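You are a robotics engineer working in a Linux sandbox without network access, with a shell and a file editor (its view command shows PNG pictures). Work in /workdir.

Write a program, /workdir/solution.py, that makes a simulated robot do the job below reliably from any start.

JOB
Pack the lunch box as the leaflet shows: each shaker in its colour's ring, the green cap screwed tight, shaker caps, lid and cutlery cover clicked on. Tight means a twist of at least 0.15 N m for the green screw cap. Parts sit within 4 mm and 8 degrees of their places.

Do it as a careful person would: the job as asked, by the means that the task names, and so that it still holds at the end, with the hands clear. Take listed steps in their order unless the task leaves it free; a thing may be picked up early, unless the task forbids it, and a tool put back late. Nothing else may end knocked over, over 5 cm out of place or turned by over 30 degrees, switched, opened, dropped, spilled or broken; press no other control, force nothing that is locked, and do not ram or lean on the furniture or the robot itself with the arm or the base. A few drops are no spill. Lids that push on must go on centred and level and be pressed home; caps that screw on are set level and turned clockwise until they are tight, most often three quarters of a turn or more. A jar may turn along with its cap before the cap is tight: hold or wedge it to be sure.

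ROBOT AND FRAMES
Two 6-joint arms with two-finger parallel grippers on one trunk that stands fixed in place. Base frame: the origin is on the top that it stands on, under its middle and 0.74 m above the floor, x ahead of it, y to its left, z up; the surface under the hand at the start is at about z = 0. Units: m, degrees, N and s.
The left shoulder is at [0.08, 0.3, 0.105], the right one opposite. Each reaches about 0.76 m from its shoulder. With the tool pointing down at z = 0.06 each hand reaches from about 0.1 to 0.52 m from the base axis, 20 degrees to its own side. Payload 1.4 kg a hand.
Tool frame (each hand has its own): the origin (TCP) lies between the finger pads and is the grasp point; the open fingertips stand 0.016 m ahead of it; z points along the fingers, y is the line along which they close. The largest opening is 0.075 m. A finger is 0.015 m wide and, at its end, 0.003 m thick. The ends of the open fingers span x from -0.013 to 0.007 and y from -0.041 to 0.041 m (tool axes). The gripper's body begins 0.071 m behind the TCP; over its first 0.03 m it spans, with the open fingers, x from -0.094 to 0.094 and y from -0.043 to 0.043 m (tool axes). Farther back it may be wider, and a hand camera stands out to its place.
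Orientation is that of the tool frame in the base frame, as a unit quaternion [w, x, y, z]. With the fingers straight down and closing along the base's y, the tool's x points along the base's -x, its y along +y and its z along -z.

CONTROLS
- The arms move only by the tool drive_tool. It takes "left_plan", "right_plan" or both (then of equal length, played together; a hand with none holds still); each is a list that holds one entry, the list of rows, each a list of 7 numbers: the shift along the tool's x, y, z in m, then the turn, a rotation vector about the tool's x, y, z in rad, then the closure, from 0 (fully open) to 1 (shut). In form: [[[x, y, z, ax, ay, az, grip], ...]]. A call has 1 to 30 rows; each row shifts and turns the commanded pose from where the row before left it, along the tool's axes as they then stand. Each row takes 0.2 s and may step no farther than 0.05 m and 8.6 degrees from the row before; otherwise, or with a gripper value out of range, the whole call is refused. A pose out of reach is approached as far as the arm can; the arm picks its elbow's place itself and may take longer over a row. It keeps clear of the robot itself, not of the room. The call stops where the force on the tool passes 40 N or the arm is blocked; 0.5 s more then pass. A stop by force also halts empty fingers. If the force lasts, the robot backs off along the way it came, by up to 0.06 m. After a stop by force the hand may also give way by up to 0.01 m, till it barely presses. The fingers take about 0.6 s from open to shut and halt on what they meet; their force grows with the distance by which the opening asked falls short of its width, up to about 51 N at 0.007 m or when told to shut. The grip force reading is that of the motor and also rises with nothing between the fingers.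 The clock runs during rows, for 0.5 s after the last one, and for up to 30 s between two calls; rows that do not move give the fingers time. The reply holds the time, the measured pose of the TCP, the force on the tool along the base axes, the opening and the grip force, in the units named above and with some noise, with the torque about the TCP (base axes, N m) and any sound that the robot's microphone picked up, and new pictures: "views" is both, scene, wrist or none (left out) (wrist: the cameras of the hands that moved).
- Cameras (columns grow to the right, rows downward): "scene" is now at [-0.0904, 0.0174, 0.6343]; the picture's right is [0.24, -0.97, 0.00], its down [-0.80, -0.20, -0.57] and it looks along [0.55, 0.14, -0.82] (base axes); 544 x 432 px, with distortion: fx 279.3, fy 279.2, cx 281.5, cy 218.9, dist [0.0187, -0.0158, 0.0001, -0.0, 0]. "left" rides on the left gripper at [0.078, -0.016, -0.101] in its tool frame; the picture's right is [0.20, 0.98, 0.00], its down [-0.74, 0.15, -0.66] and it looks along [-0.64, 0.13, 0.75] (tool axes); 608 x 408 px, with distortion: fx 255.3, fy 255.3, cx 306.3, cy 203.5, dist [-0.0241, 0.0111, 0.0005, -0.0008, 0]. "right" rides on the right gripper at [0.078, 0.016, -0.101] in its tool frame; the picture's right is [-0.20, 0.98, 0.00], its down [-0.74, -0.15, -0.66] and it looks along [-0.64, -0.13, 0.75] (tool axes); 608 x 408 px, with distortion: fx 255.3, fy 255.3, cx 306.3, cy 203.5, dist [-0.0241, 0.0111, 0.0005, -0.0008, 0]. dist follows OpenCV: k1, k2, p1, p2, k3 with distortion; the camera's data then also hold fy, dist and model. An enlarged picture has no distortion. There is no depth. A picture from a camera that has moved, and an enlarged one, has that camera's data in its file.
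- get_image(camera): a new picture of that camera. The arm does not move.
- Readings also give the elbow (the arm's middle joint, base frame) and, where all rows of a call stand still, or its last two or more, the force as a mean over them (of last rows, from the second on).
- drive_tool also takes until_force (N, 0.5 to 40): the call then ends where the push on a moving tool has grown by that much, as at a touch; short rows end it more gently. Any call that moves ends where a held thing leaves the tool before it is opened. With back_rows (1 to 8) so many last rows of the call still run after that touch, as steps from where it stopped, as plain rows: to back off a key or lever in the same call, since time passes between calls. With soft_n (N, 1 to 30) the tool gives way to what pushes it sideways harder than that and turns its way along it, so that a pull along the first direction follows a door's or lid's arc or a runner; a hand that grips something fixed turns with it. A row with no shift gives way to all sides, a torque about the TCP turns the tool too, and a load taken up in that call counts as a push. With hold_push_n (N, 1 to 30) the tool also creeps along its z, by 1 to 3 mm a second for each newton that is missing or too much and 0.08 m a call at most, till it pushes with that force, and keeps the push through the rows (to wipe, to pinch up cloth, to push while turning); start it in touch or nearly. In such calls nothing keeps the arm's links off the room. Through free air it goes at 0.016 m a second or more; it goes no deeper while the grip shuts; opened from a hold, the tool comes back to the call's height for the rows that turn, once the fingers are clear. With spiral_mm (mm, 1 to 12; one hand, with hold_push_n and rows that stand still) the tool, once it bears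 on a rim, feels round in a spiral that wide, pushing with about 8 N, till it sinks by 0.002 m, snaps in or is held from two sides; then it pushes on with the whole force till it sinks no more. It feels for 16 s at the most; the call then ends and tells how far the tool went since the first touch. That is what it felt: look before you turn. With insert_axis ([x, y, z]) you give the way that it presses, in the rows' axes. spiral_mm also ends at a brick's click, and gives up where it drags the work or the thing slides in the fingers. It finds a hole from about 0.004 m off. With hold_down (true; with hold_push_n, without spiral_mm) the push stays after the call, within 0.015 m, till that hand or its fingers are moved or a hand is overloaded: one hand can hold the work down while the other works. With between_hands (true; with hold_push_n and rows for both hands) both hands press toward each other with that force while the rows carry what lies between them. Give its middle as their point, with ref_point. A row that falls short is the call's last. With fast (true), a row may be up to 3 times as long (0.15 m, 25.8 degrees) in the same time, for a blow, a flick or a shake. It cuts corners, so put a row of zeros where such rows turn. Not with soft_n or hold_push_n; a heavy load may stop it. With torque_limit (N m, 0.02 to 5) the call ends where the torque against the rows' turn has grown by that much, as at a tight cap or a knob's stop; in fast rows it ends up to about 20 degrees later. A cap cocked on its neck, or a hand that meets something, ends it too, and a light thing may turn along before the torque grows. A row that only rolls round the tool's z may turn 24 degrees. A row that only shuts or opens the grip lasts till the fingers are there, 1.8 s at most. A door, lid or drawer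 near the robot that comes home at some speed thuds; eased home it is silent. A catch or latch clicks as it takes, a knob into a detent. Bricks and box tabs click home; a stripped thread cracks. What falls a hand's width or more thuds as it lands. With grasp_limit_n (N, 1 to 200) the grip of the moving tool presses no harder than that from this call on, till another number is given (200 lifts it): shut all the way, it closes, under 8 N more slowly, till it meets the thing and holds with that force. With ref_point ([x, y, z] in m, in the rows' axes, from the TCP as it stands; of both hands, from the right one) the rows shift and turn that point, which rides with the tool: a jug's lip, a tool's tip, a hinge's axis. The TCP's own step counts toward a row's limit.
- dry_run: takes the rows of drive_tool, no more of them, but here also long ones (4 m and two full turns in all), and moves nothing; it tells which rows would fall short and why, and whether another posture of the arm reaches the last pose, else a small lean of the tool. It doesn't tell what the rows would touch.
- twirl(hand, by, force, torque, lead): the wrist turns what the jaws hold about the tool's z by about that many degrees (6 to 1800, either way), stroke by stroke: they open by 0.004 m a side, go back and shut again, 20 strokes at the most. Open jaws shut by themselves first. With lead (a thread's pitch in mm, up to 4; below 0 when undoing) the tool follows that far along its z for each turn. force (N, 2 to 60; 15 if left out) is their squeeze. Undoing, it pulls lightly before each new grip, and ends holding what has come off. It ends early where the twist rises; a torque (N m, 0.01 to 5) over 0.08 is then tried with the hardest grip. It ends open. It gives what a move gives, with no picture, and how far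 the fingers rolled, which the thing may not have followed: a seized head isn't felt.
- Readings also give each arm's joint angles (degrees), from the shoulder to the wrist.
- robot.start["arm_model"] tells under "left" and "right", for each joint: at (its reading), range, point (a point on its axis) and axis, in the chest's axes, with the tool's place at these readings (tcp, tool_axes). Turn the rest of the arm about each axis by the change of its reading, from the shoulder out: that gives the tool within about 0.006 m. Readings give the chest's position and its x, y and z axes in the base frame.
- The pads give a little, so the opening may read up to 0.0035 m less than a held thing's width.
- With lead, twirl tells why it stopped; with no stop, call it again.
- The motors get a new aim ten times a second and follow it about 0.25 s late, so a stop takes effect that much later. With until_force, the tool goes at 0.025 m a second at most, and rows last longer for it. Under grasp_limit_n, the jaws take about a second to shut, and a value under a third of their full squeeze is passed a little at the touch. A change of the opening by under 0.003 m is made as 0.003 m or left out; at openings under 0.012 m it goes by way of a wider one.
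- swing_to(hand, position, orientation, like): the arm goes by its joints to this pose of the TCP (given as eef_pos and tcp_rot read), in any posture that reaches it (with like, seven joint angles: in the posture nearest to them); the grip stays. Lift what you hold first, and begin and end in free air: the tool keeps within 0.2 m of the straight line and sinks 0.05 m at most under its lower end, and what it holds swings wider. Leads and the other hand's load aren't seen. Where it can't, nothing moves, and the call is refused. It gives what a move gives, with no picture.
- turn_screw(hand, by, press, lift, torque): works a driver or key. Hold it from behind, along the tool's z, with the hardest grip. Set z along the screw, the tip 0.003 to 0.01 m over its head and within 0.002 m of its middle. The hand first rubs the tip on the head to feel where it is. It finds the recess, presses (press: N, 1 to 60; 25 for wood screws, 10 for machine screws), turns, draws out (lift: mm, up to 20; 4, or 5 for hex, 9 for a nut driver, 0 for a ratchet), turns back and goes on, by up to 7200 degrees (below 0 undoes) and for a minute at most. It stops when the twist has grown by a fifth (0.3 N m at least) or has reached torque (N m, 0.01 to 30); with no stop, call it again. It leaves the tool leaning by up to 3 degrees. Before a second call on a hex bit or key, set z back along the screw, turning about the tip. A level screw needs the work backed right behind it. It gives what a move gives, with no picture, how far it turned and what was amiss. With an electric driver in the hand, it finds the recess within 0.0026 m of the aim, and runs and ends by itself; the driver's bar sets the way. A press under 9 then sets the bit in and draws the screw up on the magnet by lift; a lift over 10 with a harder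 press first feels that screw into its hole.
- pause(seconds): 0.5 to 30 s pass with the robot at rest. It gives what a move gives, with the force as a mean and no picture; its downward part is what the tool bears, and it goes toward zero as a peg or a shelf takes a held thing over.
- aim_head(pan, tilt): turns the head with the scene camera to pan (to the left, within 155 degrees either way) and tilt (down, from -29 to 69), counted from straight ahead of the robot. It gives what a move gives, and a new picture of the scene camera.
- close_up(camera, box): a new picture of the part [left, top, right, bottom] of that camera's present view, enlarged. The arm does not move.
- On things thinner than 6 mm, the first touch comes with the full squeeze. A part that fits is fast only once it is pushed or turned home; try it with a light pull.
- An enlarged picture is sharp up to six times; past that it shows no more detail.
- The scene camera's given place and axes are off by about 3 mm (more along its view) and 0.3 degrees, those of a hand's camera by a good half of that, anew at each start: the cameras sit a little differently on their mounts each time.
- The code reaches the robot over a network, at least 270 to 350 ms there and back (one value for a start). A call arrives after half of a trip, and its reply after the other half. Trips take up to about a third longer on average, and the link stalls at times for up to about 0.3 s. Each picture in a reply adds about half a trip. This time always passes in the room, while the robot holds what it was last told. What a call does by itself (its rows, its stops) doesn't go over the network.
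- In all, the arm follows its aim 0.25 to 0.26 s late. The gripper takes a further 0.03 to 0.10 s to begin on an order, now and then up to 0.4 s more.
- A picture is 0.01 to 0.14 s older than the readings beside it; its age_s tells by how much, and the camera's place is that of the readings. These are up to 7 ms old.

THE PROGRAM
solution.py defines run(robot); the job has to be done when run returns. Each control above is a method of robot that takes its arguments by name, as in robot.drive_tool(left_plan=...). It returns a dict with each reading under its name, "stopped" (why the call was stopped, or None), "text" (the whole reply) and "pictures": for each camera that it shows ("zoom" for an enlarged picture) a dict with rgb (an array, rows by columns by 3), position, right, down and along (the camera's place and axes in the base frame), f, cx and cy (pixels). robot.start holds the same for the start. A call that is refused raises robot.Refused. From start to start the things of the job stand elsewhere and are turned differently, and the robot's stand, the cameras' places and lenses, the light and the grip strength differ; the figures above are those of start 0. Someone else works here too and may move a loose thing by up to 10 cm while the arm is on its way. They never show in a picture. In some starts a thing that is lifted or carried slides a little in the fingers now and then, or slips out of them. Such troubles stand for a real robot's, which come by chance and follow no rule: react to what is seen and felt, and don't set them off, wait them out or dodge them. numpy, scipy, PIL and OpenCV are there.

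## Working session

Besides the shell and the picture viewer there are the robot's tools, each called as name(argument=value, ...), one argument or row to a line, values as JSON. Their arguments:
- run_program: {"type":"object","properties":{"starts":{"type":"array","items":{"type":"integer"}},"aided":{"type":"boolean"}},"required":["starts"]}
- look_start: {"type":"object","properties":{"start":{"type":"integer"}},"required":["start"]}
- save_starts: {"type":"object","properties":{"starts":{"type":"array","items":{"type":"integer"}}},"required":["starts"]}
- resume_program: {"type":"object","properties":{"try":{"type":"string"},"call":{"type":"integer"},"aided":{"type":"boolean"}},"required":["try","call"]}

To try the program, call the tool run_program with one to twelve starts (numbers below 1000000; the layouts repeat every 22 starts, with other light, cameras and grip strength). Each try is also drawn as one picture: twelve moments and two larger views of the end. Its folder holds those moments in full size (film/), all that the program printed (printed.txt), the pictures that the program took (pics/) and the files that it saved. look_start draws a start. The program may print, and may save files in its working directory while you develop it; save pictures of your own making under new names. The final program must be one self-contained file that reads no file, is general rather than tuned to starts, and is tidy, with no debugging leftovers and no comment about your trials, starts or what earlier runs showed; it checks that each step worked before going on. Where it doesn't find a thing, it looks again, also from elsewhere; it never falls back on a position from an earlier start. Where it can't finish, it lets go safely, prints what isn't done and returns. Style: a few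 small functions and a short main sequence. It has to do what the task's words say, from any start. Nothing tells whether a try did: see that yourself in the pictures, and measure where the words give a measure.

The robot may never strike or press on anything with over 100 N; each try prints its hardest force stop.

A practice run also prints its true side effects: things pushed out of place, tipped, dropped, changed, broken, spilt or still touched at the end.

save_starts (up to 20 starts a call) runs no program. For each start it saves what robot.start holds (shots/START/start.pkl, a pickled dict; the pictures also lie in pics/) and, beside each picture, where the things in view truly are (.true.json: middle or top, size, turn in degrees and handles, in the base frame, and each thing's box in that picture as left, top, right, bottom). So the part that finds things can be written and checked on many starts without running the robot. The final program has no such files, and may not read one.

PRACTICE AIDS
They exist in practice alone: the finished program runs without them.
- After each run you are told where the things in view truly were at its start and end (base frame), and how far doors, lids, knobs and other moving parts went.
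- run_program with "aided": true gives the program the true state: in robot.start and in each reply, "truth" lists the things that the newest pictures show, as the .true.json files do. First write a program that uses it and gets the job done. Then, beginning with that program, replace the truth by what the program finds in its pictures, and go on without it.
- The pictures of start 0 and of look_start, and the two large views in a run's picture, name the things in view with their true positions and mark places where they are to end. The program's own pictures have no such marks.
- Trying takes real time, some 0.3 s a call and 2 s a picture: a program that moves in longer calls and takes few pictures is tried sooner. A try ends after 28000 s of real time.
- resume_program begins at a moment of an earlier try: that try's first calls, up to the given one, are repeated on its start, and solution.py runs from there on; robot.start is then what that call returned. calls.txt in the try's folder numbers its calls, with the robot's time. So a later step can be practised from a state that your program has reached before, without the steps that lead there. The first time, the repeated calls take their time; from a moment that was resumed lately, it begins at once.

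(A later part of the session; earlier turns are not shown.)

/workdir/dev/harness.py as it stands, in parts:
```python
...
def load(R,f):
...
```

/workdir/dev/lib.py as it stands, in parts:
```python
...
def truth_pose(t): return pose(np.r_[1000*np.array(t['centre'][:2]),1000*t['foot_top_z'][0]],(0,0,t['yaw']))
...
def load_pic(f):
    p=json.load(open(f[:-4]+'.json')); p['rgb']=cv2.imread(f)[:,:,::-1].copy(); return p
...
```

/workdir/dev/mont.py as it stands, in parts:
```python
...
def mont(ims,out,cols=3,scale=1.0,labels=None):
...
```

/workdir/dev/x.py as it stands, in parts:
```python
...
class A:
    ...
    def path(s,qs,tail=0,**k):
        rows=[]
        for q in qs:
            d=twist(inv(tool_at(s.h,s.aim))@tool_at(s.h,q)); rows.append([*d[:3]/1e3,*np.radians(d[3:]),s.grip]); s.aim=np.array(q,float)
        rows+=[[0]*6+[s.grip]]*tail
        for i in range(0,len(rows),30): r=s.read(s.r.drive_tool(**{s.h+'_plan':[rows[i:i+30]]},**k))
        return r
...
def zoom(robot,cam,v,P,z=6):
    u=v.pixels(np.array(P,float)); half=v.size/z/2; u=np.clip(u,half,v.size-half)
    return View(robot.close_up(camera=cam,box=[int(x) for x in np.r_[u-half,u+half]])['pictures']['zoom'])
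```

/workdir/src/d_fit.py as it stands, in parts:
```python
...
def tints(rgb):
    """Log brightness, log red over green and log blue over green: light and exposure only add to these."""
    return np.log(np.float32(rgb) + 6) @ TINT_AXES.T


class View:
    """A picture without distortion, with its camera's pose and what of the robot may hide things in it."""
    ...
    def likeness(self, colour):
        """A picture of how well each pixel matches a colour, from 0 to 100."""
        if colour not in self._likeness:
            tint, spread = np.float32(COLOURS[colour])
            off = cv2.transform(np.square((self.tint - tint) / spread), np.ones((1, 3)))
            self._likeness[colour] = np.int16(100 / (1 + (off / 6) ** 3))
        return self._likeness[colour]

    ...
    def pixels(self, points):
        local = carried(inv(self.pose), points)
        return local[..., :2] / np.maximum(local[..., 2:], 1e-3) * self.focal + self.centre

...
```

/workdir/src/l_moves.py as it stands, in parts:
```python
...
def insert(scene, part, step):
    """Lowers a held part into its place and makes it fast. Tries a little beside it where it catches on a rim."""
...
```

```bash
cd /workdir; cat dev/harness.py dev/lib.py dev/brief.py dev/calls.py dev/mont.py; ls tmp runs shots
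```

```text
"""Development wrapper: logs calls, saves fit overlays, pickles the scene at checkpoints."""
import sys,traceback,types
sys.path.insert(0,'/workdir/dev')
import lib
from lib import *
G=lib.__dict__
LOG=open('log.txt','w',buffering=1)
def log(*a): print(*a,file=LOG)
KNOWN={'time','chest position','chest axes','head pan, tilt',''}
class Rec:
    def __init__(s,robot): s.r=robot; s.Refused=robot.Refused; s.start=robot.start; s.n=0; s.truth={}; s.log=[]; s.t=0; s.kept=[]; s.lags=[]; s.see(robot.start)
    scene=None
    def keep(s,view,part,fit):
        v=copy(view); v.__dict__={k:x for k,x in v.__dict__.items() if k not in('smooth','tint','screens')}; v._likeness={}
        s.kept.append(dict(n=s.n,view=v,name=part.name,guess=fit.guess,pose=fit.pose,tool=part.carrier.pose,hand=part.carrier.hand,parts={n:p.pose for n,p in s.scene.parts.items() if p.known},truth=dict(s.fresh)))
    def mark(s,scene,step):
        log('  TRUE',inbox(s,scene[step.part])); save(scene,step.part)
    def see(s,r):
        seen={}
        for t in r.get('truth') or []: seen.setdefault(t['name'],[]).append(t)
        s.truth.update(seen); s.fresh=seen
    def __getattr__(s,n):
        if n.startswith('__'): raise AttributeError(n)
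        def f(**k):
            s.n+=1
            r=getattr(s.r,n)(**k); s.see(r); s.last=r; s.t=r.get('time',s.t)
            s.log.append((s.n,n,{a:b for a,b in k.items()},{a:b for a,b in r.items() if a not in('pictures',)}))
            if n=='drive_tool' and s.scene:
                for a in s.scene.arms:
                    if a.hand+'_plan' in k: s.lags.append((s.n,a.hand,a.joints.copy(),joints_for(a.hand,reading(r,a.hand)),a.aim.copy(),a.goal.copy(),a.sense.copy(),0,a.push,len(k[a.hand+'_plan'][0])))
            if r.get('stopped'): log('#%d STOP'%s.n,r['stopped'])
            t=r.get('text','')
            for l in t.split('\n'):
                if l.split(':')[0] not in KNOWN and not l.startswith(('left_','right_','left joints','right joints')) and n in('drive_tool','swing_to'): log('#%d'%s.n,l[:200])
            return r
        return f
TRUE={'box':'lunch box','lid':'lunch box lid','cover':'cutlery cover','frittata':'frittata square','tomato':'orange tomato','pot':'dressing pot','green cap':'green screw cap','white cap':'white shaker cap','black cap':'black shaker cap','spoon':'travel spoon','fork':'travel fork'}
def true_of(R,part):
    n=part.name.rstrip(' 123'); T=[truth_pose(t) for t in R.truth.get(TRUE.get(n,n),[])]
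    return min(T,key=lambda t:norm(t[:3,3]-part.pose[:3,3])) if T and part.known else None
def err(R,part,at=None):
    t=true_of(R,part); at=part.pose if at is None else at
    if t is None: return None
    return np.r_[at[:3,3]-t[:3,3],wrapped(heading(at[:,0])-heading(t[:,0]),part.kind.period) if part.kind.period else 0].round(1)
def save(scene,name):
    ix={id(a):a.hand for a in scene.arms}; ix.update({id(p):p.name for p in scene.parts.values()})
    d=dict(n=scene.robot.n,origin=getattr(scene,'origin',os.getcwd()),arms=[{k:v for k,v in a.__dict__.items() if k not in('robot','frame')} for a in scene.arms],
      parts={n:dict({k:v for k,v in p.__dict__.items() if k not in('kind','carrier','hold')},carrier=ix.get(id(p.carrier))) for n,p in scene.parts.items()},
      scene={k:v for k,v in scene.__dict__.items() if k not in('robot','arms','parts')})
    pickle.dump(d,open('ck_%s.pkl'%name.replace(' ','_'),'wb')); log('== checkpoint',name,'call',scene.robot.n,'t',scene.robot.t,'cpu %.0f'%time.process_time())
def load(R,f):
    d=pickle.load(open(f,'rb')); scene=Scene.__new__(Scene); scene.robot=R; scene.arms=[]; scene.__dict__.update(d.get('scene',{})); scene.origin=d.get('origin',os.path.dirname(f))
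    for a in d['arms']:
        arm=Arm.__new__(Arm); arm.__dict__.update(push=0,refused=[],heard=''); arm.__dict__.update(a); arm.robot=R; scene.arms.append(arm)
        if 'frame' not in a: arm.frame=View(load_pic(scene.origin+'/pics/000_%s.png'%arm.hand))
        else: arm.frame=a['frame']
    scene.parts={n:Part(n,G['THINGS'][n]) for n in d['parts']}
    ix={a.hand:a for a in scene.arms}; ix.update(scene.parts)
    for n,p in d['parts'].items(): scene.parts[n].__dict__.update(p,carrier=ix.get(p['carrier']))
    if R is not None: R.n=d['n']; R.scene=scene
    return scene
def main(fn):
    def run(robot):
        R=Rec(robot); G['print']=log
        try: fn(R)
        except Exception: traceback.print_exc(file=LOG); print(traceback.format_exc()[-600:])
        pickle.dump(R.log,open('log.pkl','wb')); pickle.dump(R.lags,open('lags.pkl','wb')); pickle.dump([dict(k,view=k['view'].__dict__) for k in R.kept],open('kept.pkl','wb')); import resource; print('calls',R.n,'t',R.t,'cpu %.0f'%time.process_time(),'MB',resource.getrusage(0).ru_maxrss//1000)
    return run
# ---- overlays of every fit made through refit
_refit=G['refit']; os.makedirs('fits',exist_ok=True)
def refit(scene,part,view,*a,**k):
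    f=_refit(scene,part,view,*a,**k)
    if scene.robot is not None and getattr(f,'outlines',None):
        im=cv2.resize(view.rgb,None,fx=2,fy=2,interpolation=cv2.INTER_CUBIC); o=f.outlines[0]; P=view.pixels(carried(f.pose,o.points))*2+.5
        for p,c in zip(P,o.coloured): cv2.circle(im,(int(p[0]*16),int(p[1]*16)),14,(255,0,255) if c else (255,255,0),-1,cv2.LINE_AA,4)
        lo=np.maximum(P.min(0)-60,0).astype(int); hi=(P.max(0)+60).astype(int)
        refit.n+=1; cv2.imwrite('fits/%03d_%d_%s.jpg'%(scene.robot.n,refit.n%10,part.name.replace(' ','_')),im[lo[1]:hi[1],lo[0]:hi[0],::-1])
    return f
refit.n=0; G['refit']=refit
def inbox(R,part,base='lunch box'):
    n=part.name.rstrip(' 123'); T=R.truth.get(TRUE.get(n,n),[]); b=R.truth.get(base)
    if not T or not b or not part.known: return None
    t=min(T,key=lambda t:norm(truth_pose(t)[:3,3]-part.pose[:3,3]))
    return '%s tilt %s top %.0f%s'%(twist(inv(truth_pose(b[0]))@truth_pose(t))[[0,1,2,5]].round(1),t['tilt'],1000*t['foot_top_z'][1],'' if t['name'] in R.fresh and base in R.fresh else ' stale')
import glob,os
os.environ.setdefault('OMP_NUM_THREADS','1'); os.environ.setdefault('OPENBLAS_NUM_THREADS','1')
for _f in sorted(glob.glob('/workdir/src/*.py')): exec(compile(open(_f).read(),_f,'exec'))
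import pickle,time,json
from mont import mont,plot
np.set_printoptions(precision=2,suppress=True,linewidth=170)
def draw(view,items,s=2,crop=None):
    im=cv2.resize(view.rgb,None,fx=s,fy=s,interpolation=cv2.INTER_CUBIC); allp=[]
    for k,(solids,at) in enumerate(items):
        o=Outline(view,solids,at,[it for j,it in enumerate(items) if j!=k],most=900)
        for p,c in zip(view.pixels(carried(at,o.points)),o.coloured):
            cv2.circle(im,(int((p[0]*s+(s-1)/2)*16),int((p[1]*s+(s-1)/2)*16)),14,(255,0,255) if c else (255,255,0),-1,cv2.LINE_AA,4); allp.append(p*s)
    if crop and allp:
        lo=np.maximum(np.min(allp,0)-crop,0).astype(int); hi=(np.max(allp,0)+crop).astype(int); im=im[lo[1]:hi[1],lo[0]:hi[0]]
    return im
def truth_pose(t): return pose(np.r_[1000*np.array(t['centre'][:2]),1000*t['foot_top_z'][0]],(0,0,t['yaw']))
def reading(r,h):
    q=r[h+'_tcp_rot']; return pose(1000*np.array(r[h+'_eef_pos']),Rotation.from_quat([q[1],q[2],q[3],q[0]]).as_rotvec(degrees=True))
def load_pic(f):
    p=json.load(open(f[:-4]+'.json')); p['rgb']=cv2.imread(f)[:,:,::-1].copy(); return p
def ortho(views,z=10,x=(-150,750),y=(-650,1000),s=2):
    X,Y=np.meshgrid(np.arange(x[1],x[0],-s),np.arange(y[1],y[0],-s),indexing='ij'); P=np.stack([X,Y,np.full(X.shape,z)],-1)
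    out=np.zeros(X.shape+(3,),np.uint8); best=np.zeros(X.shape)
    for v in views:
        uv=v.pixels(P); w=np.minimum(uv,v.size-uv).min(-1); im=cv2.remap(v.rgb,*np.float32(uv).transpose(2,0,1),cv2.INTER_LINEAR)
        m=w>best; out[m]=im[m]; best[m]=w[m]
    return out
"""brief.py RUN [pattern]: one compact line a step."""
import sys,re,glob
pat=sys.argv[2] if len(sys.argv)>2 else r'plan|TRUE|TROUBLE|search|^#|grasp|down|Error'
for d in sorted(glob.glob('/workdir/runs/%s*'%sys.argv[1])):
    print('=====',d.split('/')[-1]); out=''
    for l in open(d+'/log.txt'):
        l=re.sub(r'\s+',' ',l.strip()).replace('[ ','[').replace(' ]',']').replace('. ',' ').replace('.]',']').replace("'",'')
        if l.startswith('---'):
            if out: print(out)
            name=l[4:l.index('#')].strip(); out=l[4:]+':'
        elif out and re.search(pat,l): out+=' '+l.replace(' '+name,'')[:130]+';'
    print(out)
import sys; sys.path.insert(0,'/workdir/dev')
from lib import *
d,h,a,b=sys.argv[1],sys.argv[2],int(sys.argv[3]),int(sys.argv[4]); names=sys.argv[5:]
for n,name,k,r in pickle.load(open('runs/%s/log.pkl'%d,'rb')):
    if a<=n<=b and h+'_eef_pos' in r:
        T=[' '.join('%d'%round(1000*v) for v in t['centre'])+' y%d t%d'%(t['yaw'],t['tilt']) for t in r.get('truth') or [] if t['name'] in names]
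        print(n,name[:5],len(k.get(h+'_plan',[[]])[0]),(1000*np.array(r[h+'_eef_pos'])).round(1),np.delete(r[h+'_joint angles'],2),r[h+'_contact_force'],r[h+'_moment'][2],round(1000*r[h+'_opening'],1),'|'.join(T))
import sys,cv2,numpy as np
def mont(ims,out,cols=3,scale=1.0,labels=None):
    ims=[cv2.imread(i)[:,:,::-1] if isinstance(i,str) else i for i in ims]
    h=max(i.shape[0] for i in ims); w=max(i.shape[1] for i in ims)
    rows=(len(ims)+cols-1)//cols
    W=np.zeros((rows*h,cols*w,3),np.uint8)
    for k,i in enumerate(ims):
        i=np.ascontiguousarray(i).copy()
        if labels: cv2.putText(i,str(labels[k]),(4,16),0,0.55,(255,255,0),1,cv2.LINE_AA)
        W[k//cols*h:k//cols*h+i.shape[0],k%cols*w:k%cols*w+i.shape[1]]=i
    if scale!=1: W=cv2.resize(W,None,fx=scale,fy=scale,interpolation=cv2.INTER_AREA if scale<1 else cv2.INTER_CUBIC)
    cv2.imwrite(out,W[:,:,::-1])
if __name__=='__main__':
    import os
    f=sys.argv[3:]
    mont(f,'/workdir/tmp/a.png',int(sys.argv[1]),float(sys.argv[2]),[os.path.basename(x)[:-4] for x in f])
def plot(panels,out='/workdir/tmp/a.png',W=1400,H=130,xs=None):
    col=[(255,80,0),(0,0,255),(0,150,0),(150,0,150),(0,150,150),(0,0,0)]
    ims=[]
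    for k,ser in enumerate(panels):
        im=np.full((H,W,3),255,np.uint8); lo=min(np.min(s) for s in ser); hi=max(np.max(s) for s in ser)+1e-9
        for s,c in zip(ser,col):
            x=np.linspace(60,W-5,len(s)) if xs is None else 60+(W-65)*(xs[k]-xs[k].min())/np.ptp(xs[k])
            pts=np.c_[x,H-5-(H-10)*(np.asarray(s)-lo)/(hi-lo)].astype(np.int32)
            if xs is None: cv2.polylines(im,[pts],False,c,1,cv2.LINE_AA)
            else:
                for q in pts: cv2.circle(im,tuple(map(int,q)),2,c,-1)
        cv2.putText(im,'%.2f'%hi,(0,12),0,.45,(0,0,0));cv2.putText(im,'%.2f'%lo,(0,H-4),0,.45,(0,0,0)); im[-1]=0
        ims.append(im)
    cv2.imwrite(out,np.vstack(ims))
runs:
002_start1
003_start0
004_start0
005_start0
006_start0
007_start0
007_start4
007_start8
008_start1
008_start12
008_start13
008_start14
008_start16
008_start18
008_start2
008_start3
008_start5
008_start6
008_start7
008_start9
009_start0
009_start4
009_start8
010_start8
011_start8
012_start0
012_start1
012_start16
012_start2
012_start4
013_start1
014_start1
014_start5
014_start9
015_start1
015_start5
016_start9
017_start9
018_start1
018_start18
018_start7
018_start9
019_start0
019_start1
019_start18
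019_start7
020_start0
020_start13
020_start16
020_start2
020_start3
020_start4

shots:
0
1
10
11
12
13
14
15
16
17
18
19
2
3
4
5
6
7
8
9

tmp:
a.png
an1.py
an2.py
b.png
boxpose.npy
c1.py
c6.png
c9.png
c_parts_param.py
cal.pkl
d1.txt
d2.txt
dry.py
f1.py
f2.py
f3.py
fits
g1.py
g2.py
g3.py
g4.py
k1.py
k2.py
k3.py
k4.py
k5.py
kin0.py
l1.py
l1.txt
l2.py
l3.py
l4.py
l5.py
lag1.py
lag2.py
lag3.py
lag4.py
lag5.py
lag6.py
lag7.py
lagD.pkl
layout1.pkl
layout12.pkl
layout13.pkl
layout14.pkl
layout16.pkl
layout18.pkl
layout2.pkl
layout3.pkl
layout5.pkl
layout6.pkl
layout7.pkl
layout9.pkl
lf23.png
lf24.png
lf28.png
lf30.png
lf34.png
lf35.png
log.txt
m0.png
m1.png
m1.py
o1.py
p1.py
p1.txt
p2.py
pf.py
plan.py
pred.pkl
r1.py
r2.py
s1.py
s2.py
self.py
self2.py
show.py
src_019
t1.py
tints.pkl
v1.py
v2.py
v3.py
v4.py
v5.py
v6.py
v7.py
```

```bash
cd /workdir; grep -v "stops so far" runs/020_start0/log.txt | head -120 | cut -c1-260; cat tmp/show.py
```

```text
left fingers 0.59 [0.8 1.1 0.4]
left 96 0.57 [-12.24   0.47  -4.33  -0.39   1.53  -2.6   -1.44  -0.98  -1.05   0.     0.19   0.5   -1.86  -2.66  -0.25   0.22   0.03]
left 98 0.57 [-12.59  -0.31  -5.2   -0.38   0.82  -2.2   -1.83  -0.89  -1.02   0.03   0.02   0.74  -1.76  -2.79  -0.2    0.15   0.03]
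right fingers 0.57 [-0.8 -3.2  4.1]
right 65 0.45 [ 1.11 -2.47 -2.65 -0.58 -0.91  0.17 -0.94 -0.59  5.14  0.09  0.05 -0.   -0.54 -1.07 -0.   -0.29  0.03]
right 65 0.4 [ 0.5  -3.11 -1.51 -0.6  -0.64  0.19 -1.07 -0.6   5.12  0.08  0.02  0.06 -0.53 -1.03 -0.02 -0.2   0.03]
== checkpoint calibrated call 78 t 222.9 cpu 37
survey {'box': array([ 2.5, -1.4,  0. , -0.3]), 'lid': array([ 1.9, -1.2, -0.1, -0.4]), 'cover': array([-1. , -1.6, -0.1,  0.2]), 'long divider': array([ 0.7, -0.9,  0. ,  0.5]), 'short divider': array([ 0.9, -1.1, -0. ,  0.5]), 'ice pack': array([ 0.7, -0.2, 
--- long divider # 78
plan long divider 1.6 ('left', 0.0) None 1.3 0.3
  blur long divider 2.03
  side view 1.0 [-50. -70.  15.  -0.  -0.  -0.]
  locate long divider 0.88 194 [ 1.3  2.8 -0.8 -0.1 -0.1 -0.3]
  grasp long divider [ 0.9 -1.   0.5  0.1 -0.5 -0.2] opening 2.5 3
  blur box 1.52
  in hand long divider 0.98 125 [-0.  -0.8  0.  -0.2 -0.  -0.2]
  locate box 0.92 541 [-1.4 -0.7  0.1 -0.1 -0.1  0. ]
    at [-3.1  0.5 47.9 -0.1  2.6  0.2]
    at [-2.8 -0.1 38.6 -0.2  2.7  0.2]
    at [ 1.2 -0.1 37.3 -0.4  2.9  0. ]
    at [-0.7  0.1 30.6 -0.3  3.6  0. ]
    at [-0.4  0.2 19.4 -0.4  1.3 -0.1]
    at [-0.5  0.2  5.8  0.2  0.2 -0.1]
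  down [ 0.3  0.5  2.  -0.1 -0.1 -0.1]
  blur long divider 2.47
  side view 0.76 [ 0. -0. 15. -0. -0. 40.]
  locate box 0.8 798 [ 1.2 -0.4  0.1 -0.1 -0.   0. ]
  verify long divider 0.97 347 [ 0.7  0.3 -0.2 -0.2  0.8  0.1]
  TRUE [  1.    0.1   4.  180. ] tilt 0 top 40
== checkpoint long divider call 129 t 337.8 cpu 41
--- short divider # 129
plan short divider 0.8 ('left', 0.0) None 0.6 0.0
  blur short divider 1.0
  side view 0.87 [-69. -12.  15.   0.   0. -80.]
  locate short divider 0.95 180 [ 1.  -0.3 -2.3  0.1  0.1  0. ]
  grasp short divider [  1.3  -4.9 -15.    2.1   0.1   0. ] opening 0.0 3
TROUBLE the fingers missed the short divider
--- short divider # 139
plan short divider 3.5 ('left', 12.0) None 3.5 0.6
  blur short divider 1.12
  side view 0.65 [ -9. -49.  15.  -0.  -0.  80.]
  locate short divider 0.95 218 [ 1.1  0.3 -0.6 -0.1 -0.   0.2]
  grasp short divider [-1.1  0.5  0.7 -0.2  0.2 -0.2] opening 2.2 3
  blur box 1.07
  in hand short divider 0.96 208 [ 0.   0.5 -0.  -0.2  0.  -0.4]
  locate box 0.78 825 [ 0.8  1.2 -0.4 -0.2  0.  -0. ]
    at [-2.7  0.1 48.   0.1  4.1  0.2]
    at [-3.   0.  38.4  0.1  4.3  0.2]
    at [-0.4 -0.2 36.8  0.2  4.5  0.1]
    at [ 1.5 -0.2 30.3  0.2  4.4  0.1]
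    at [ 1.6  0.1 20.2  0.3  1.2  0.1]
    at [ 2.3 -0.6  7.   0.  -0.4  0.1]
  down [ 3.1 -0.6 -0.   0.2 -0.7  0.1]
  blur short divider 1.04
  side view 0.64 [ -9. -49.  15.  -0.  -0.  80.]
  locate box 0.76 771 [ 1.2  1.2  0.1  0.  -0.1  0. ]
  verify short divider 0.85 230 [ 0.9  1.7 -0.1  0.2  0.9 -0.1]
  TRUE [ 0.  0.  4. 90.] tilt 0 top 40
== checkpoint short divider call 166 t 418.7 cpu 43
--- frittata 1 # 166
plan frittata 1 4.9 ('left', 0.0) None 0.8 4.0
  blur frittata 1 0.54
  search frittata 1 0.21 94 None
TROUBLE the frittata 1 is not where it was
--- frittata 1 # 168
plan frittata 1 13.2 ('right', 12.0) [120.   0.   0.] 0.6 4.5
  blur frittata 1 0.63
  search frittata 1 0.06 125 None
TROUBLE the frittata 1 is not where it was
--- frittata 1 # 231
plan frittata 1 28.2 ('left', -11.74) [220.  80.  30.] 15.3 4.5
  blur frittata 1 0.6
  search frittata 1 0.41 98 None
TROUBLE the frittata 1 is not where it was
--- frittata 1 # 304
plan frittata 1 26.8 ('right', -0.26) [160.   0.   0.] 14.1 4.5
  blur frittata 1 0.64
  locate frittata 1 0.91 82 [ 9.6 -4.3 -3.2 -4.2 -1.2  0.5]
  locate frittata 1 0.87 259 [ 0.5 -0.3  0.7 -0.1 -1.  -0.3]
  grasp frittata 1 [ 1.2 -3.4 -0.9  1.5  0.1 -0.4] opening 15.1 43
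TROUBLE the fingers missed the frittata 1
--- frittata 1 # 372
plan frittata 1 30.1 ('left', 11.74) [160.  60.  30.] 17.3 4.5
  blur frittata 1 0.59
  search frittata 1 0.12 78 None
TROUBLE the frittata 1 is not where it was
--- frittata 1 # 376
plan frittata 1 101.6 ('right', -12.14) [160.   0.   0.] 84.6 9.0
  blur frittata 1 0.55
  locate frittata 1 0.72 10 [ 0.8 -0.8 -2.9  0.3 -0.  -0.4]
TROUBLE the right hand cannot get there with the frittata 1
--- frittata 1 # 458
TROUBLE no hand can get at the frittata 1
Not done: frittata 1, frittata 2, ice pack, tomato 1, tomato 2, tomato 3, pepper shaker, salt shaker, pot, black cap, white cap, green cap, lid, spoon, fork, cover
import sys; sys.path.insert(0,'/workdir/dev')
from lib import *
import glob
ims=[];lab=[]
for f in sys.argv[1:]:
    d='runs/'+f
    P=sorted(glob.glob(d+'/pics/*zoom*.png'))[:12]
    V=[View(load_pic(p)) for p in P]
    ims.append(ortho(V,5,(-130,720),(-560,960),2)); lab.append(f)
mont(ims,'tmp/a.png',2,1,lab)
```

```bash
cd /workdir; python3 tmp/show.py 020_start0; ls runs/020_start0 runs/020_start0/pics | head -40; python3 -c "
import pickle
L=pickle.load(open('runs/020_start0/log.pkl','rb'))
seen={}
for n,name,k,r in L[:80]:
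    for t in r.get('truth') or []:
        if 'frit' in t['name'] or 'tomato' in t['name']: 
            key=(t['name'],tuple(round(1000*c) for c in t['centre']))
            if key not in seen: seen[key]=n; print(n,key,t['yaw'],t['tilt'],t['size'] if 'size' in t else '')
"
```

```text
runs/020_start0:
calls.txt
ck_calibrated.pkl
ck_long_divider.pkl
ck_short_divider.pkl
film
film.png
fits
kept.pkl
lags.pkl
log.pkl
log.txt
pics
printed.txt
solution.py

runs/020_start0/pics:
000_left.json
000_left.png
000_right.json
000_right.png
000_scene.json
000_scene.png
009_scene.json
009_scene.png
010_zoom.json
010_zoom.png
011_zoom.json
011_zoom.png
012_scene.json
012_scene.png
013_zoom.json
013_zoom.png
014_zoom.json
014_zoom.png
015_scene.json
015_scene.png
016_zoom.json
016_zoom.png
017_zoom.json
1 ('frittata square', (173, 139, 15)) 85.0 0 [0.043, 0.043, 0.03]
1 ('frittata square', (542, -154, 15)) -13.0 0 [0.043, 0.043, 0.03]
1 ('orange tomato', (558, -73, 12)) -99.0 0 [0.024, 0.024, 0.024]
1 ('orange tomato', (595, -19, 12)) -143.0 0 [0.024, 0.024, 0.024]
1 ('orange tomato', (414, 68, 18)) 116.0 0 [0.024, 0.024, 0.024]
42 ('tomato dish', (488, 5, 5)) -90.0 0 [0.165, 0.046, 0.009]
42 ('frittata plate', (392, 27, 3)) -91.0 0 [0.15, 0.062, 0.006]
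42 ('frittata wedge', (404, -220, 25)) 180.0 0 [0.088, 0.051, 0.026]
43 ('frittata wedge', (272, -220, 25)) 0.0 0 [0.088, 0.051, 0.026]
45 ('frittata wedge', (272, -300, 25)) 0.0 0 [0.088, 0.051, 0.026]
52 ('frittata wedge', (272, -380, 25)) 0.0 0 [0.088, 0.051, 0.026]
56 ('frittata board', (338, -300, 6)) -90.0 0 [0.225, 0.24, 0.012]
59 ('frittata wedge', (404, -300, 25)) 180.0 0 [0.088, 0.051, 0.026]
```

View /workdir/tmp/a.png

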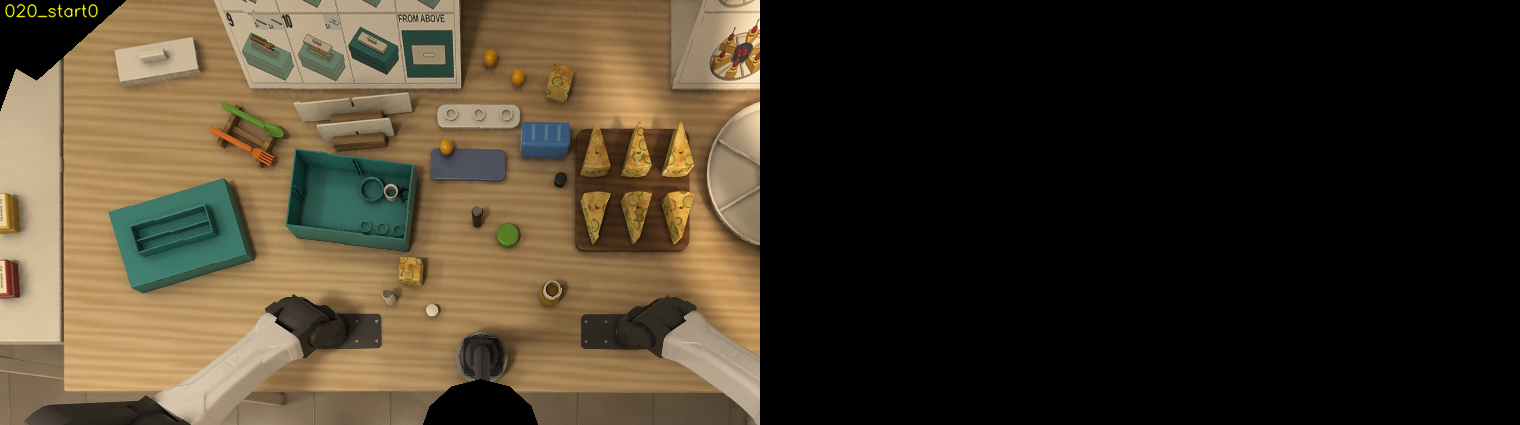

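```bash
cd /workdir; cat tmp/s2.py; echo ------; cat tmp/dry.py; ls runs/008_start1 runs/008_start1/pics | head -50
```

```text
import sys; sys.path.insert(0,'/workdir/dev')
from lib import *
def tiles(st): return [View(load_pic(f)) for f in sorted(glob.glob('runs/008_start%d/pics/*zoom.png'%st))[:-1]]
for st in map(int,sys.argv[1:]):
    V=tiles(st); tr=json.load(open('runs/008_start%d/truth.json'%st))
    L=[truth_pose(t) for t in tr if t['name']=='long divider'][0]@shift(0,-22,-6)
    F=search(V,LEAFLET,0,np.array([250,150]),900,1)
    for v in V: v.screens=[(LEAFLET.solids,F[0][1])]
    t0=time.time();F=search(V,RACKED,0,np.array([250,150]),900,2)
    print(st,'%.1f'%(time.time()-t0),[(round(m,2),twist(inv(L)@at)[[0,1,5]].round(0)) for m,at in F[:3]])
------
"""dry.py N...: runs the job's logic on a layout with perfect arms and sight."""
import sys; sys.path.insert(0,'/workdir/dev')
from lib import *
import lib,re
G=lib.__dict__
class Fake:
    n=0; last={'left_contact_force':0,'right_contact_force':0}
    def __init__(s,st): s.start=pickle.load(open('shots/%d/start.pkl'%st,'rb'))
    def mark(s,*a): pass
def layout(st):
    if os.path.exists('tmp/layout%d.pkl'%st): return pickle.load(open('tmp/layout%d.pkl'%st,'rb'))
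    f=[f for f in sorted(glob.glob('runs/*_start%d/ck_calibrated.pkl'%st))][-1]
    return {n:p['offset'] for n,p in pickle.load(open(f,'rb'))['parts'].items()}
def follow(s,path):
    s.robot.n+=1; s.aim=s.goal=s.joints=path[-1]
    if slack(np.array(path)).min()<-1.5: out.append('!range %s'%np.array(path)[slack(np.array(path)).argmin()].round())
    if min(crowding(s.hand,s.tool(j)) for j in path)<-8: out.append('!crowd %.0f'%min(crowding(s.hand,s.tool(j)) for j in path))
    s.snapped|=s.push>15; s.torque=.4
    if s.closure<1: s.opening=75*(1-s.closure)
def grip(s,opening,force=200):
    s.robot.n+=1; s.closure=1-opening/75; s.opening=opening or getattr(s,'wanted',0)
Arm.follow,Arm.grip=follow,grip
def look(s,points=None): s.robot.n+=1
Arm.look=look
_take=take
def take(scene,part,hold): hold.arm.wanted=hold.width; _take(scene,part,hold)
G.update(take=take,locate=lambda *a:0,keep_up=lambda *a:0,check_hold=lambda *a:0,verify=lambda *a:0,inspect=lambda *a:0,seek=lambda *a:0)
def pr(*a):
    t=' '.join(map(str,a))
    if a[0]=='plan': out.append('| %s %.0f %s%s%s'%(a[1].replace(' divider','D').replace('frittata ','F').replace('tomato ','T').replace(' shaker',''),a[2],a[3] and a[3][0][0],a[3] and a[3][1],'' if a[4] is None else '*'))
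    elif a[0]=='TROUBLE' or 'Not done' in t or a[0] in('room','draw'): out.append('!!'+t)
    elif 'blur' in t and V: out.append('b%s'%a[2])
    elif 'side view' in t and V: out.append('>%s'%a[1])
G['print']=pr
V='-v' in sys.argv
def make(st):
    scene=Scene(Fake(st))
    for n,o in layout(st).items():
        if o is not None: scene[n].put(o)
    for a in scene.arms: a.goal=a.joints=a.aim=TUCKED.copy()
    scene.stake_out()
    return scene
if __name__=='__main__':
  for st in [int(a) for a in sys.argv[1:] if a[0]!='-']:
    out=[]; scene=make(st); t=time.time()
    for s in STEPS:
        if not scene[s.part].known: out.append('?'+s.part); scene.done.add(s.part)
    b=scene['box'].pose
    while True:
        work(scene); left=[s for s in STEPS if s.part not in scene.done]
        if not left: break
        s=left[0]; scene[s.part].put(scene[s.base].pose@s.offset,scene[s.base]); scene.done.add(s.part); out.append('FAILED')
    finish(scene)
    o=[x for k,x in enumerate(out) if x not in out[max(0,k-3):k] or x[0] in 'b>']
    print(st,twist(b)[[0,1,5]].round(),'%.0fs'%(time.time()-t),scene.robot.n,'calls',' '.join(o))
runs/008_start1:
calls.txt
film
film.png
pics
printed.txt
solution.py
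truth.json

runs/008_start1/pics:
000_left.json
000_left.png
000_right.json
000_right.png
000_scene.json
000_scene.png
009_scene.json
009_scene.png
010_zoom.json
010_zoom.png
011_zoom.json
011_zoom.png
012_scene.json
012_scene.png
013_zoom.json
013_zoom.png
014_zoom.json
014_zoom.png
015_scene.json
015_scene.png
016_zoom.json
016_zoom.png
017_zoom.json
017_zoom.png
018_scene.json
018_scene.png
019_zoom.json
019_zoom.png
020_zoom.json
020_zoom.png
021_scene.json
021_scene.png
022_zoom.json
022_zoom.png
023_zoom.json
023_zoom.png
024_scene.json
024_scene.png
025_zoom.json
025_zoom.png
```

```bash
cd /workdir; cat > dev/sv.py <<'EOF'
"""Offline surveys: recorded head tiles and the truth at that time."""
import sys; sys.path.insert(0,'/workdir/dev')
from lib import *
import lib
TRUE={'box':'lunch box','lid':'lunch box lid','cover':'cutlery cover','frittata':'frittata square','tomato':'orange tomato','pot':'dressing pot','green cap':'green screw cap','white cap':'white shaker cap','black cap':'black shaker cap','spoon':'travel spoon','fork':'travel fork'}
def surveys():
    out=[]
    for d in sorted(glob.glob('/workdir/runs/0*')):
        P=sorted(glob.glob(d+'/pics/*zoom.png'))
        if len(P)<12: continue
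        if os.path.exists(d+'/truth.json'): out.append((d,P[:-1],json.load(open(d+'/truth.json'))))
        elif os.path.exists(d+'/log.pkl') and int(d.split('/')[-1][:3])>=12 and int(os.path.basename(P[11])[:3])<30:
            T={}
            for n,name,k,r in pickle.load(open(d+'/log.pkl','rb'))[:27]:
                for t in r.get('truth') or []: T[(t['name'],tuple(np.round(np.array(t['centre'])*100)))]=t
            if T: out.append((d,P[:12],list(T.values())))
    return out
def tiles(P): return [View(load_pic(f)) for f in P]
def true_poses(T,name):
    n=name.rstrip(' 123'); return [truth_pose(t) for t in T if t['name']==TRUE.get(n,n)]
EOF
cat > tmp/fr1.py <<'EOF'
import sys; sys.path.insert(0,'/workdir/dev')
from sv import *
ims=[];lab=[]
for d,P,T in surveys():
    V=tiles(P)
    for at in true_poses(T,'frittata'):
        c=at[:3,3]+(0,0,15)
        v=max(V,key=lambda v:np.minimum(v.pixels(c),v.size-v.pixels(c)).min())
        u=v.pixels(c); s=v.focal[0]/norm(c-v.eye)*45
        M=np.float32([[60/s,0,60-u[0]*60/s],[0,60/s,60-u[1]*60/s]])
        a=cv2.warpAffine(v.rgb,M,(120,120),flags=cv2.INTER_CUBIC); b=cv2.warpAffine(np.uint8(v.likeness('yellow')*2.55),M,(120,120))
        ims.append(np.hstack([a,np.dstack([b]*3)])); lab.append(d[-11:].replace('_start',' ').lstrip('s/'))
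print(len(ims))
mont(ims[:60],'tmp/a.png',6,1,lab)
EOF
python3 tmp/fr1.py
```

```text
44
```

View /workdir/tmp/a.png

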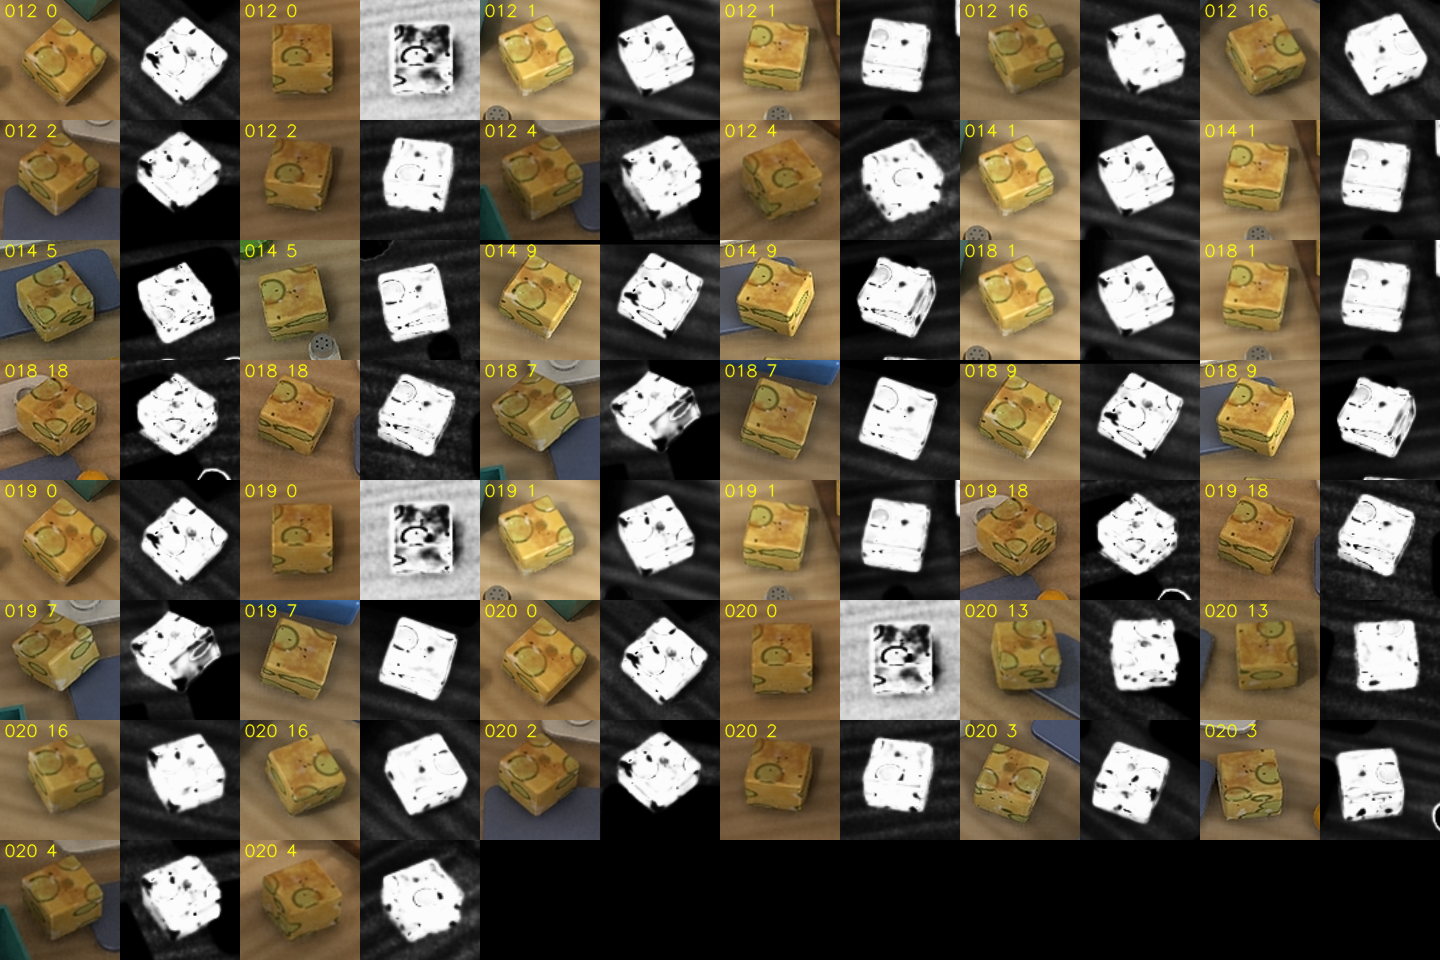

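```bash
cd /workdir; cat > tmp/w1.py <<'EOF'
import sys; sys.path.insert(0,'/workdir/dev')
from sv import *
def wood(v): return (tints(v.smooth)-v.tint)[0,0]
for d in ['020_start0','020_start2','020_start3','020_start4','018_start18','018_start7','018_start9','014_start5','020_start13','020_start16']:
    d='runs/'+d
    P=sorted(glob.glob(d+'/pics/*zoom.png'))[:12]
    W=np.array([wood(v) for v in tiles(P)])
    print(d)
    for k in range(3): print('  H',W[:,k])
    for h in('left','right'):
        P=sorted(glob.glob(d+'/pics/*%s.png'%h))
        if len(P)<5: continue
        W=np.array([wood(v) for v in tiles(P[::max(1,len(P)//40)])])
        print('  ',h,len(W),*[np.percentile(W[:,k],[0,10,50,90,100]) for k in range(3)])
EOF
python3 tmp/w1.py
```

```text
runs/020_start0
  H [4.98 4.74 4.89 4.86 4.69 4.81 4.79 4.77 4.93 4.74 4.64 4.4 ]
  H [0.21 0.14 0.22 0.22 0.23 0.22 0.14 0.23 0.13 0.23 0.14 0.16]
  H [-0.39 -0.23 -0.41 -0.4  -0.41 -0.41 -0.22 -0.41 -0.21 -0.41 -0.23 -0.25]
   left 61 [4.09 4.69 4.82 5.02 5.1 ] [0.13 0.15 0.22 0.24 0.24] [-0.41 -0.41 -0.39 -0.25 -0.21]
   right 25 [4.73 4.8  4.95 5.06 5.24] [0.13 0.18 0.21 0.23 0.24] [-0.41 -0.4  -0.38 -0.32 -0.21]
runs/020_start2
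  H [4.87 4.79 4.73 4.79 4.56 4.83 4.48 4.86 4.44 4.97 4.42 4.26]
  H [0.21 0.23 0.22 0.23 0.24 0.24 0.24 0.25 0.25 0.25 0.25 0.16]
  H [-0.36 -0.35 -0.37 -0.36 -0.37 -0.37 -0.38 -0.38 -0.39 -0.38 -0.39 -0.21]
   left 48 [4.38 4.41 4.68 4.85 4.94] [0.16 0.18 0.19 0.21 0.21] [-0.33 -0.33 -0.32 -0.3  -0.28]
   right 44 [4.55 4.69 4.76 4.87 5.09] [0.2  0.2  0.22 0.23 0.23] [-0.35 -0.35 -0.33 -0.31 -0.31]
runs/020_start3
  H [4.77 4.79 4.7  4.77 4.64 4.76 4.58 4.74 4.52 4.75 4.54 4.75]
  H [0.17 0.16 0.17 0.17 0.18 0.17 0.18 0.17 0.17 0.17 0.17 0.17]
  H [-0.28 -0.27 -0.29 -0.27 -0.28 -0.27 -0.29 -0.27 -0.28 -0.27 -0.27 -0.26]
   left 65 [4.46 4.6  4.78 4.85 4.91] [0.13 0.14 0.15 0.16 0.17] [-0.29 -0.28 -0.27 -0.26 -0.24]
   right 13 [4.57 4.6  4.66 4.7  4.71] [0.14 0.15 0.15 0.16 0.17] [-0.28 -0.27 -0.27 -0.26 -0.25]
runs/020_start4
  H [4.97 4.76 4.72 4.74 4.64 4.69 4.5  4.66 4.61 4.65 4.64 4.25]
  H [0.1  0.22 0.22 0.22 0.23 0.22 0.23 0.22 0.23 0.22 0.23 0.15]
  H [-0.16 -0.35 -0.37 -0.35 -0.37 -0.35 -0.37 -0.36 -0.38 -0.36 -0.38 -0.21]
   left 13 [4.37 4.52 4.58 4.7  4.78] [0.21 0.22 0.22 0.23 0.23] [-0.39 -0.39 -0.38 -0.36 -0.35]
   right 53 [4.12 4.2  4.37 4.53 4.59] [0.05 0.06 0.08 0.08 0.09] [-0.31 -0.3  -0.28 -0.25 -0.24]
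runs/018_start18
  H [4.9  4.85 4.81 4.83 4.71 4.8  4.65 4.76 4.66 4.77 4.67 4.74]
  H [0.24 0.23 0.24 0.23 0.25 0.24 0.26 0.24 0.25 0.24 0.25 0.24]
  H [-0.36 -0.35 -0.37 -0.35 -0.37 -0.35 -0.37 -0.36 -0.37 -0.36 -0.35 -0.36]
   left 30 [4.56 4.69 4.81 4.91 5.06] [0.19 0.19 0.2  0.21 0.21] [-0.35 -0.34 -0.33 -0.32 -0.31]
   right 14 [4.78 4.83 4.92 5.01 5.06] [0.19 0.2  0.21 0.22 0.22] [-0.36 -0.35 -0.35 -0.33 -0.32]
runs/018_start7
  H [4.79 4.83 4.75 4.81 4.61 4.77 4.5  4.76 4.64 4.77 4.67 4.7 ]
  H [0.18 0.16 0.18 0.16 0.18 0.16 0.18 0.16 0.18 0.16 0.15 0.14]
  H [-0.31 -0.28 -0.31 -0.28 -0.31 -0.28 -0.3  -0.28 -0.28 -0.27 -0.24 -0.23]
   left 27 [4.29 4.43 4.61 4.74 4.77] [0.17 0.17 0.2  0.2  0.21] [-0.31 -0.3  -0.3  -0.26 -0.22]
   right 29 [4.48 4.52 4.74 4.93 4.95] [0.16 0.16 0.16 0.19 0.2 ] [-0.3  -0.3  -0.26 -0.25 -0.24]
runs/018_start9
  H [4.97 5.06 4.94 5.01 4.86 4.97 4.83 4.95 4.66 4.97 4.69 5.01]
  H [0.14 0.13 0.14 0.14 0.18 0.15 0.19 0.15 0.18 0.15 0.17 0.15]
  H [-0.32 -0.31 -0.32 -0.31 -0.34 -0.32 -0.35 -0.31 -0.32 -0.3  -0.31 -0.3 ]
   left 42 [4.6  4.7  4.83 4.94 5.03] [0.11 0.13 0.15 0.17 0.19] [-0.34 -0.33 -0.32 -0.3  -0.26]
   right 15 [4.67 4.71 4.8  4.85 4.9 ] [0.18 0.18 0.19 0.21 0.22] [-0.38 -0.38 -0.34 -0.33 -0.33]
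runs/014_start5
  H [4.93 4.85 4.82 4.84 4.69 4.79 4.57 4.76 4.55 4.76 4.53 4.75]
  H [0.1  0.1  0.11 0.1  0.12 0.11 0.13 0.11 0.13 0.12 0.13 0.12]
  H [-0.28 -0.28 -0.29 -0.28 -0.3  -0.29 -0.3  -0.29 -0.3  -0.29 -0.31 -0.29]
   left 26 [4.58 4.69 4.81 4.89 5.02] [0.17 0.18 0.19 0.19 0.2 ] [-0.33 -0.32 -0.32 -0.3  -0.3 ]
   right 14 [4.85 4.86 5.04 5.16 5.23] [0.16 0.16 0.17 0.19 0.2 ] [-0.35 -0.35 -0.32 -0.3  -0.27]
runs/020_start13
  H [4.87 4.88 4.77 4.84 4.58 4.8  4.49 4.76 4.38 4.76 4.38 4.77]
  H [0.16 0.15 0.17 0.16 0.19 0.16 0.19 0.17 0.19 0.17 0.19 0.16]
  H [-0.35 -0.31 -0.36 -0.33 -0.37 -0.33 -0.38 -0.33 -0.37 -0.32 -0.37 -0.31]
   left 13 [4.56 4.59 4.83 4.88 5.14] [0.16 0.18 0.19 0.19 0.2 ] [-0.39 -0.38 -0.38 -0.35 -0.31]
   right 8 [4.62 4.69 4.8  4.9  5.  ] [0.12 0.13 0.14 0.15 0.16] [-0.35 -0.35 -0.33 -0.3  -0.29]
runs/020_start16
  H [4.94 4.88 4.78 4.83 4.7  4.78 4.66 4.76 4.38 4.77 4.39 4.78]
  H [0.15 0.16 0.17 0.16 0.17 0.17 0.17 0.17 0.17 0.17 0.17 0.17]
  H [-0.31 -0.3  -0.32 -0.31 -0.33 -0.31 -0.33 -0.32 -0.33 -0.31 -0.32 -0.31]
   left 13 [4.44 4.53 4.75 4.89 5.11] [0.14 0.15 0.16 0.17 0.17] [-0.33 -0.32 -0.31 -0.29 -0.28]
   right 8 [4.52 4.54 4.6  4.72 4.87] [0.19 0.2  0.22 0.22 0.22] [-0.35 -0.35 -0.35 -0.32 -0.31]
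```

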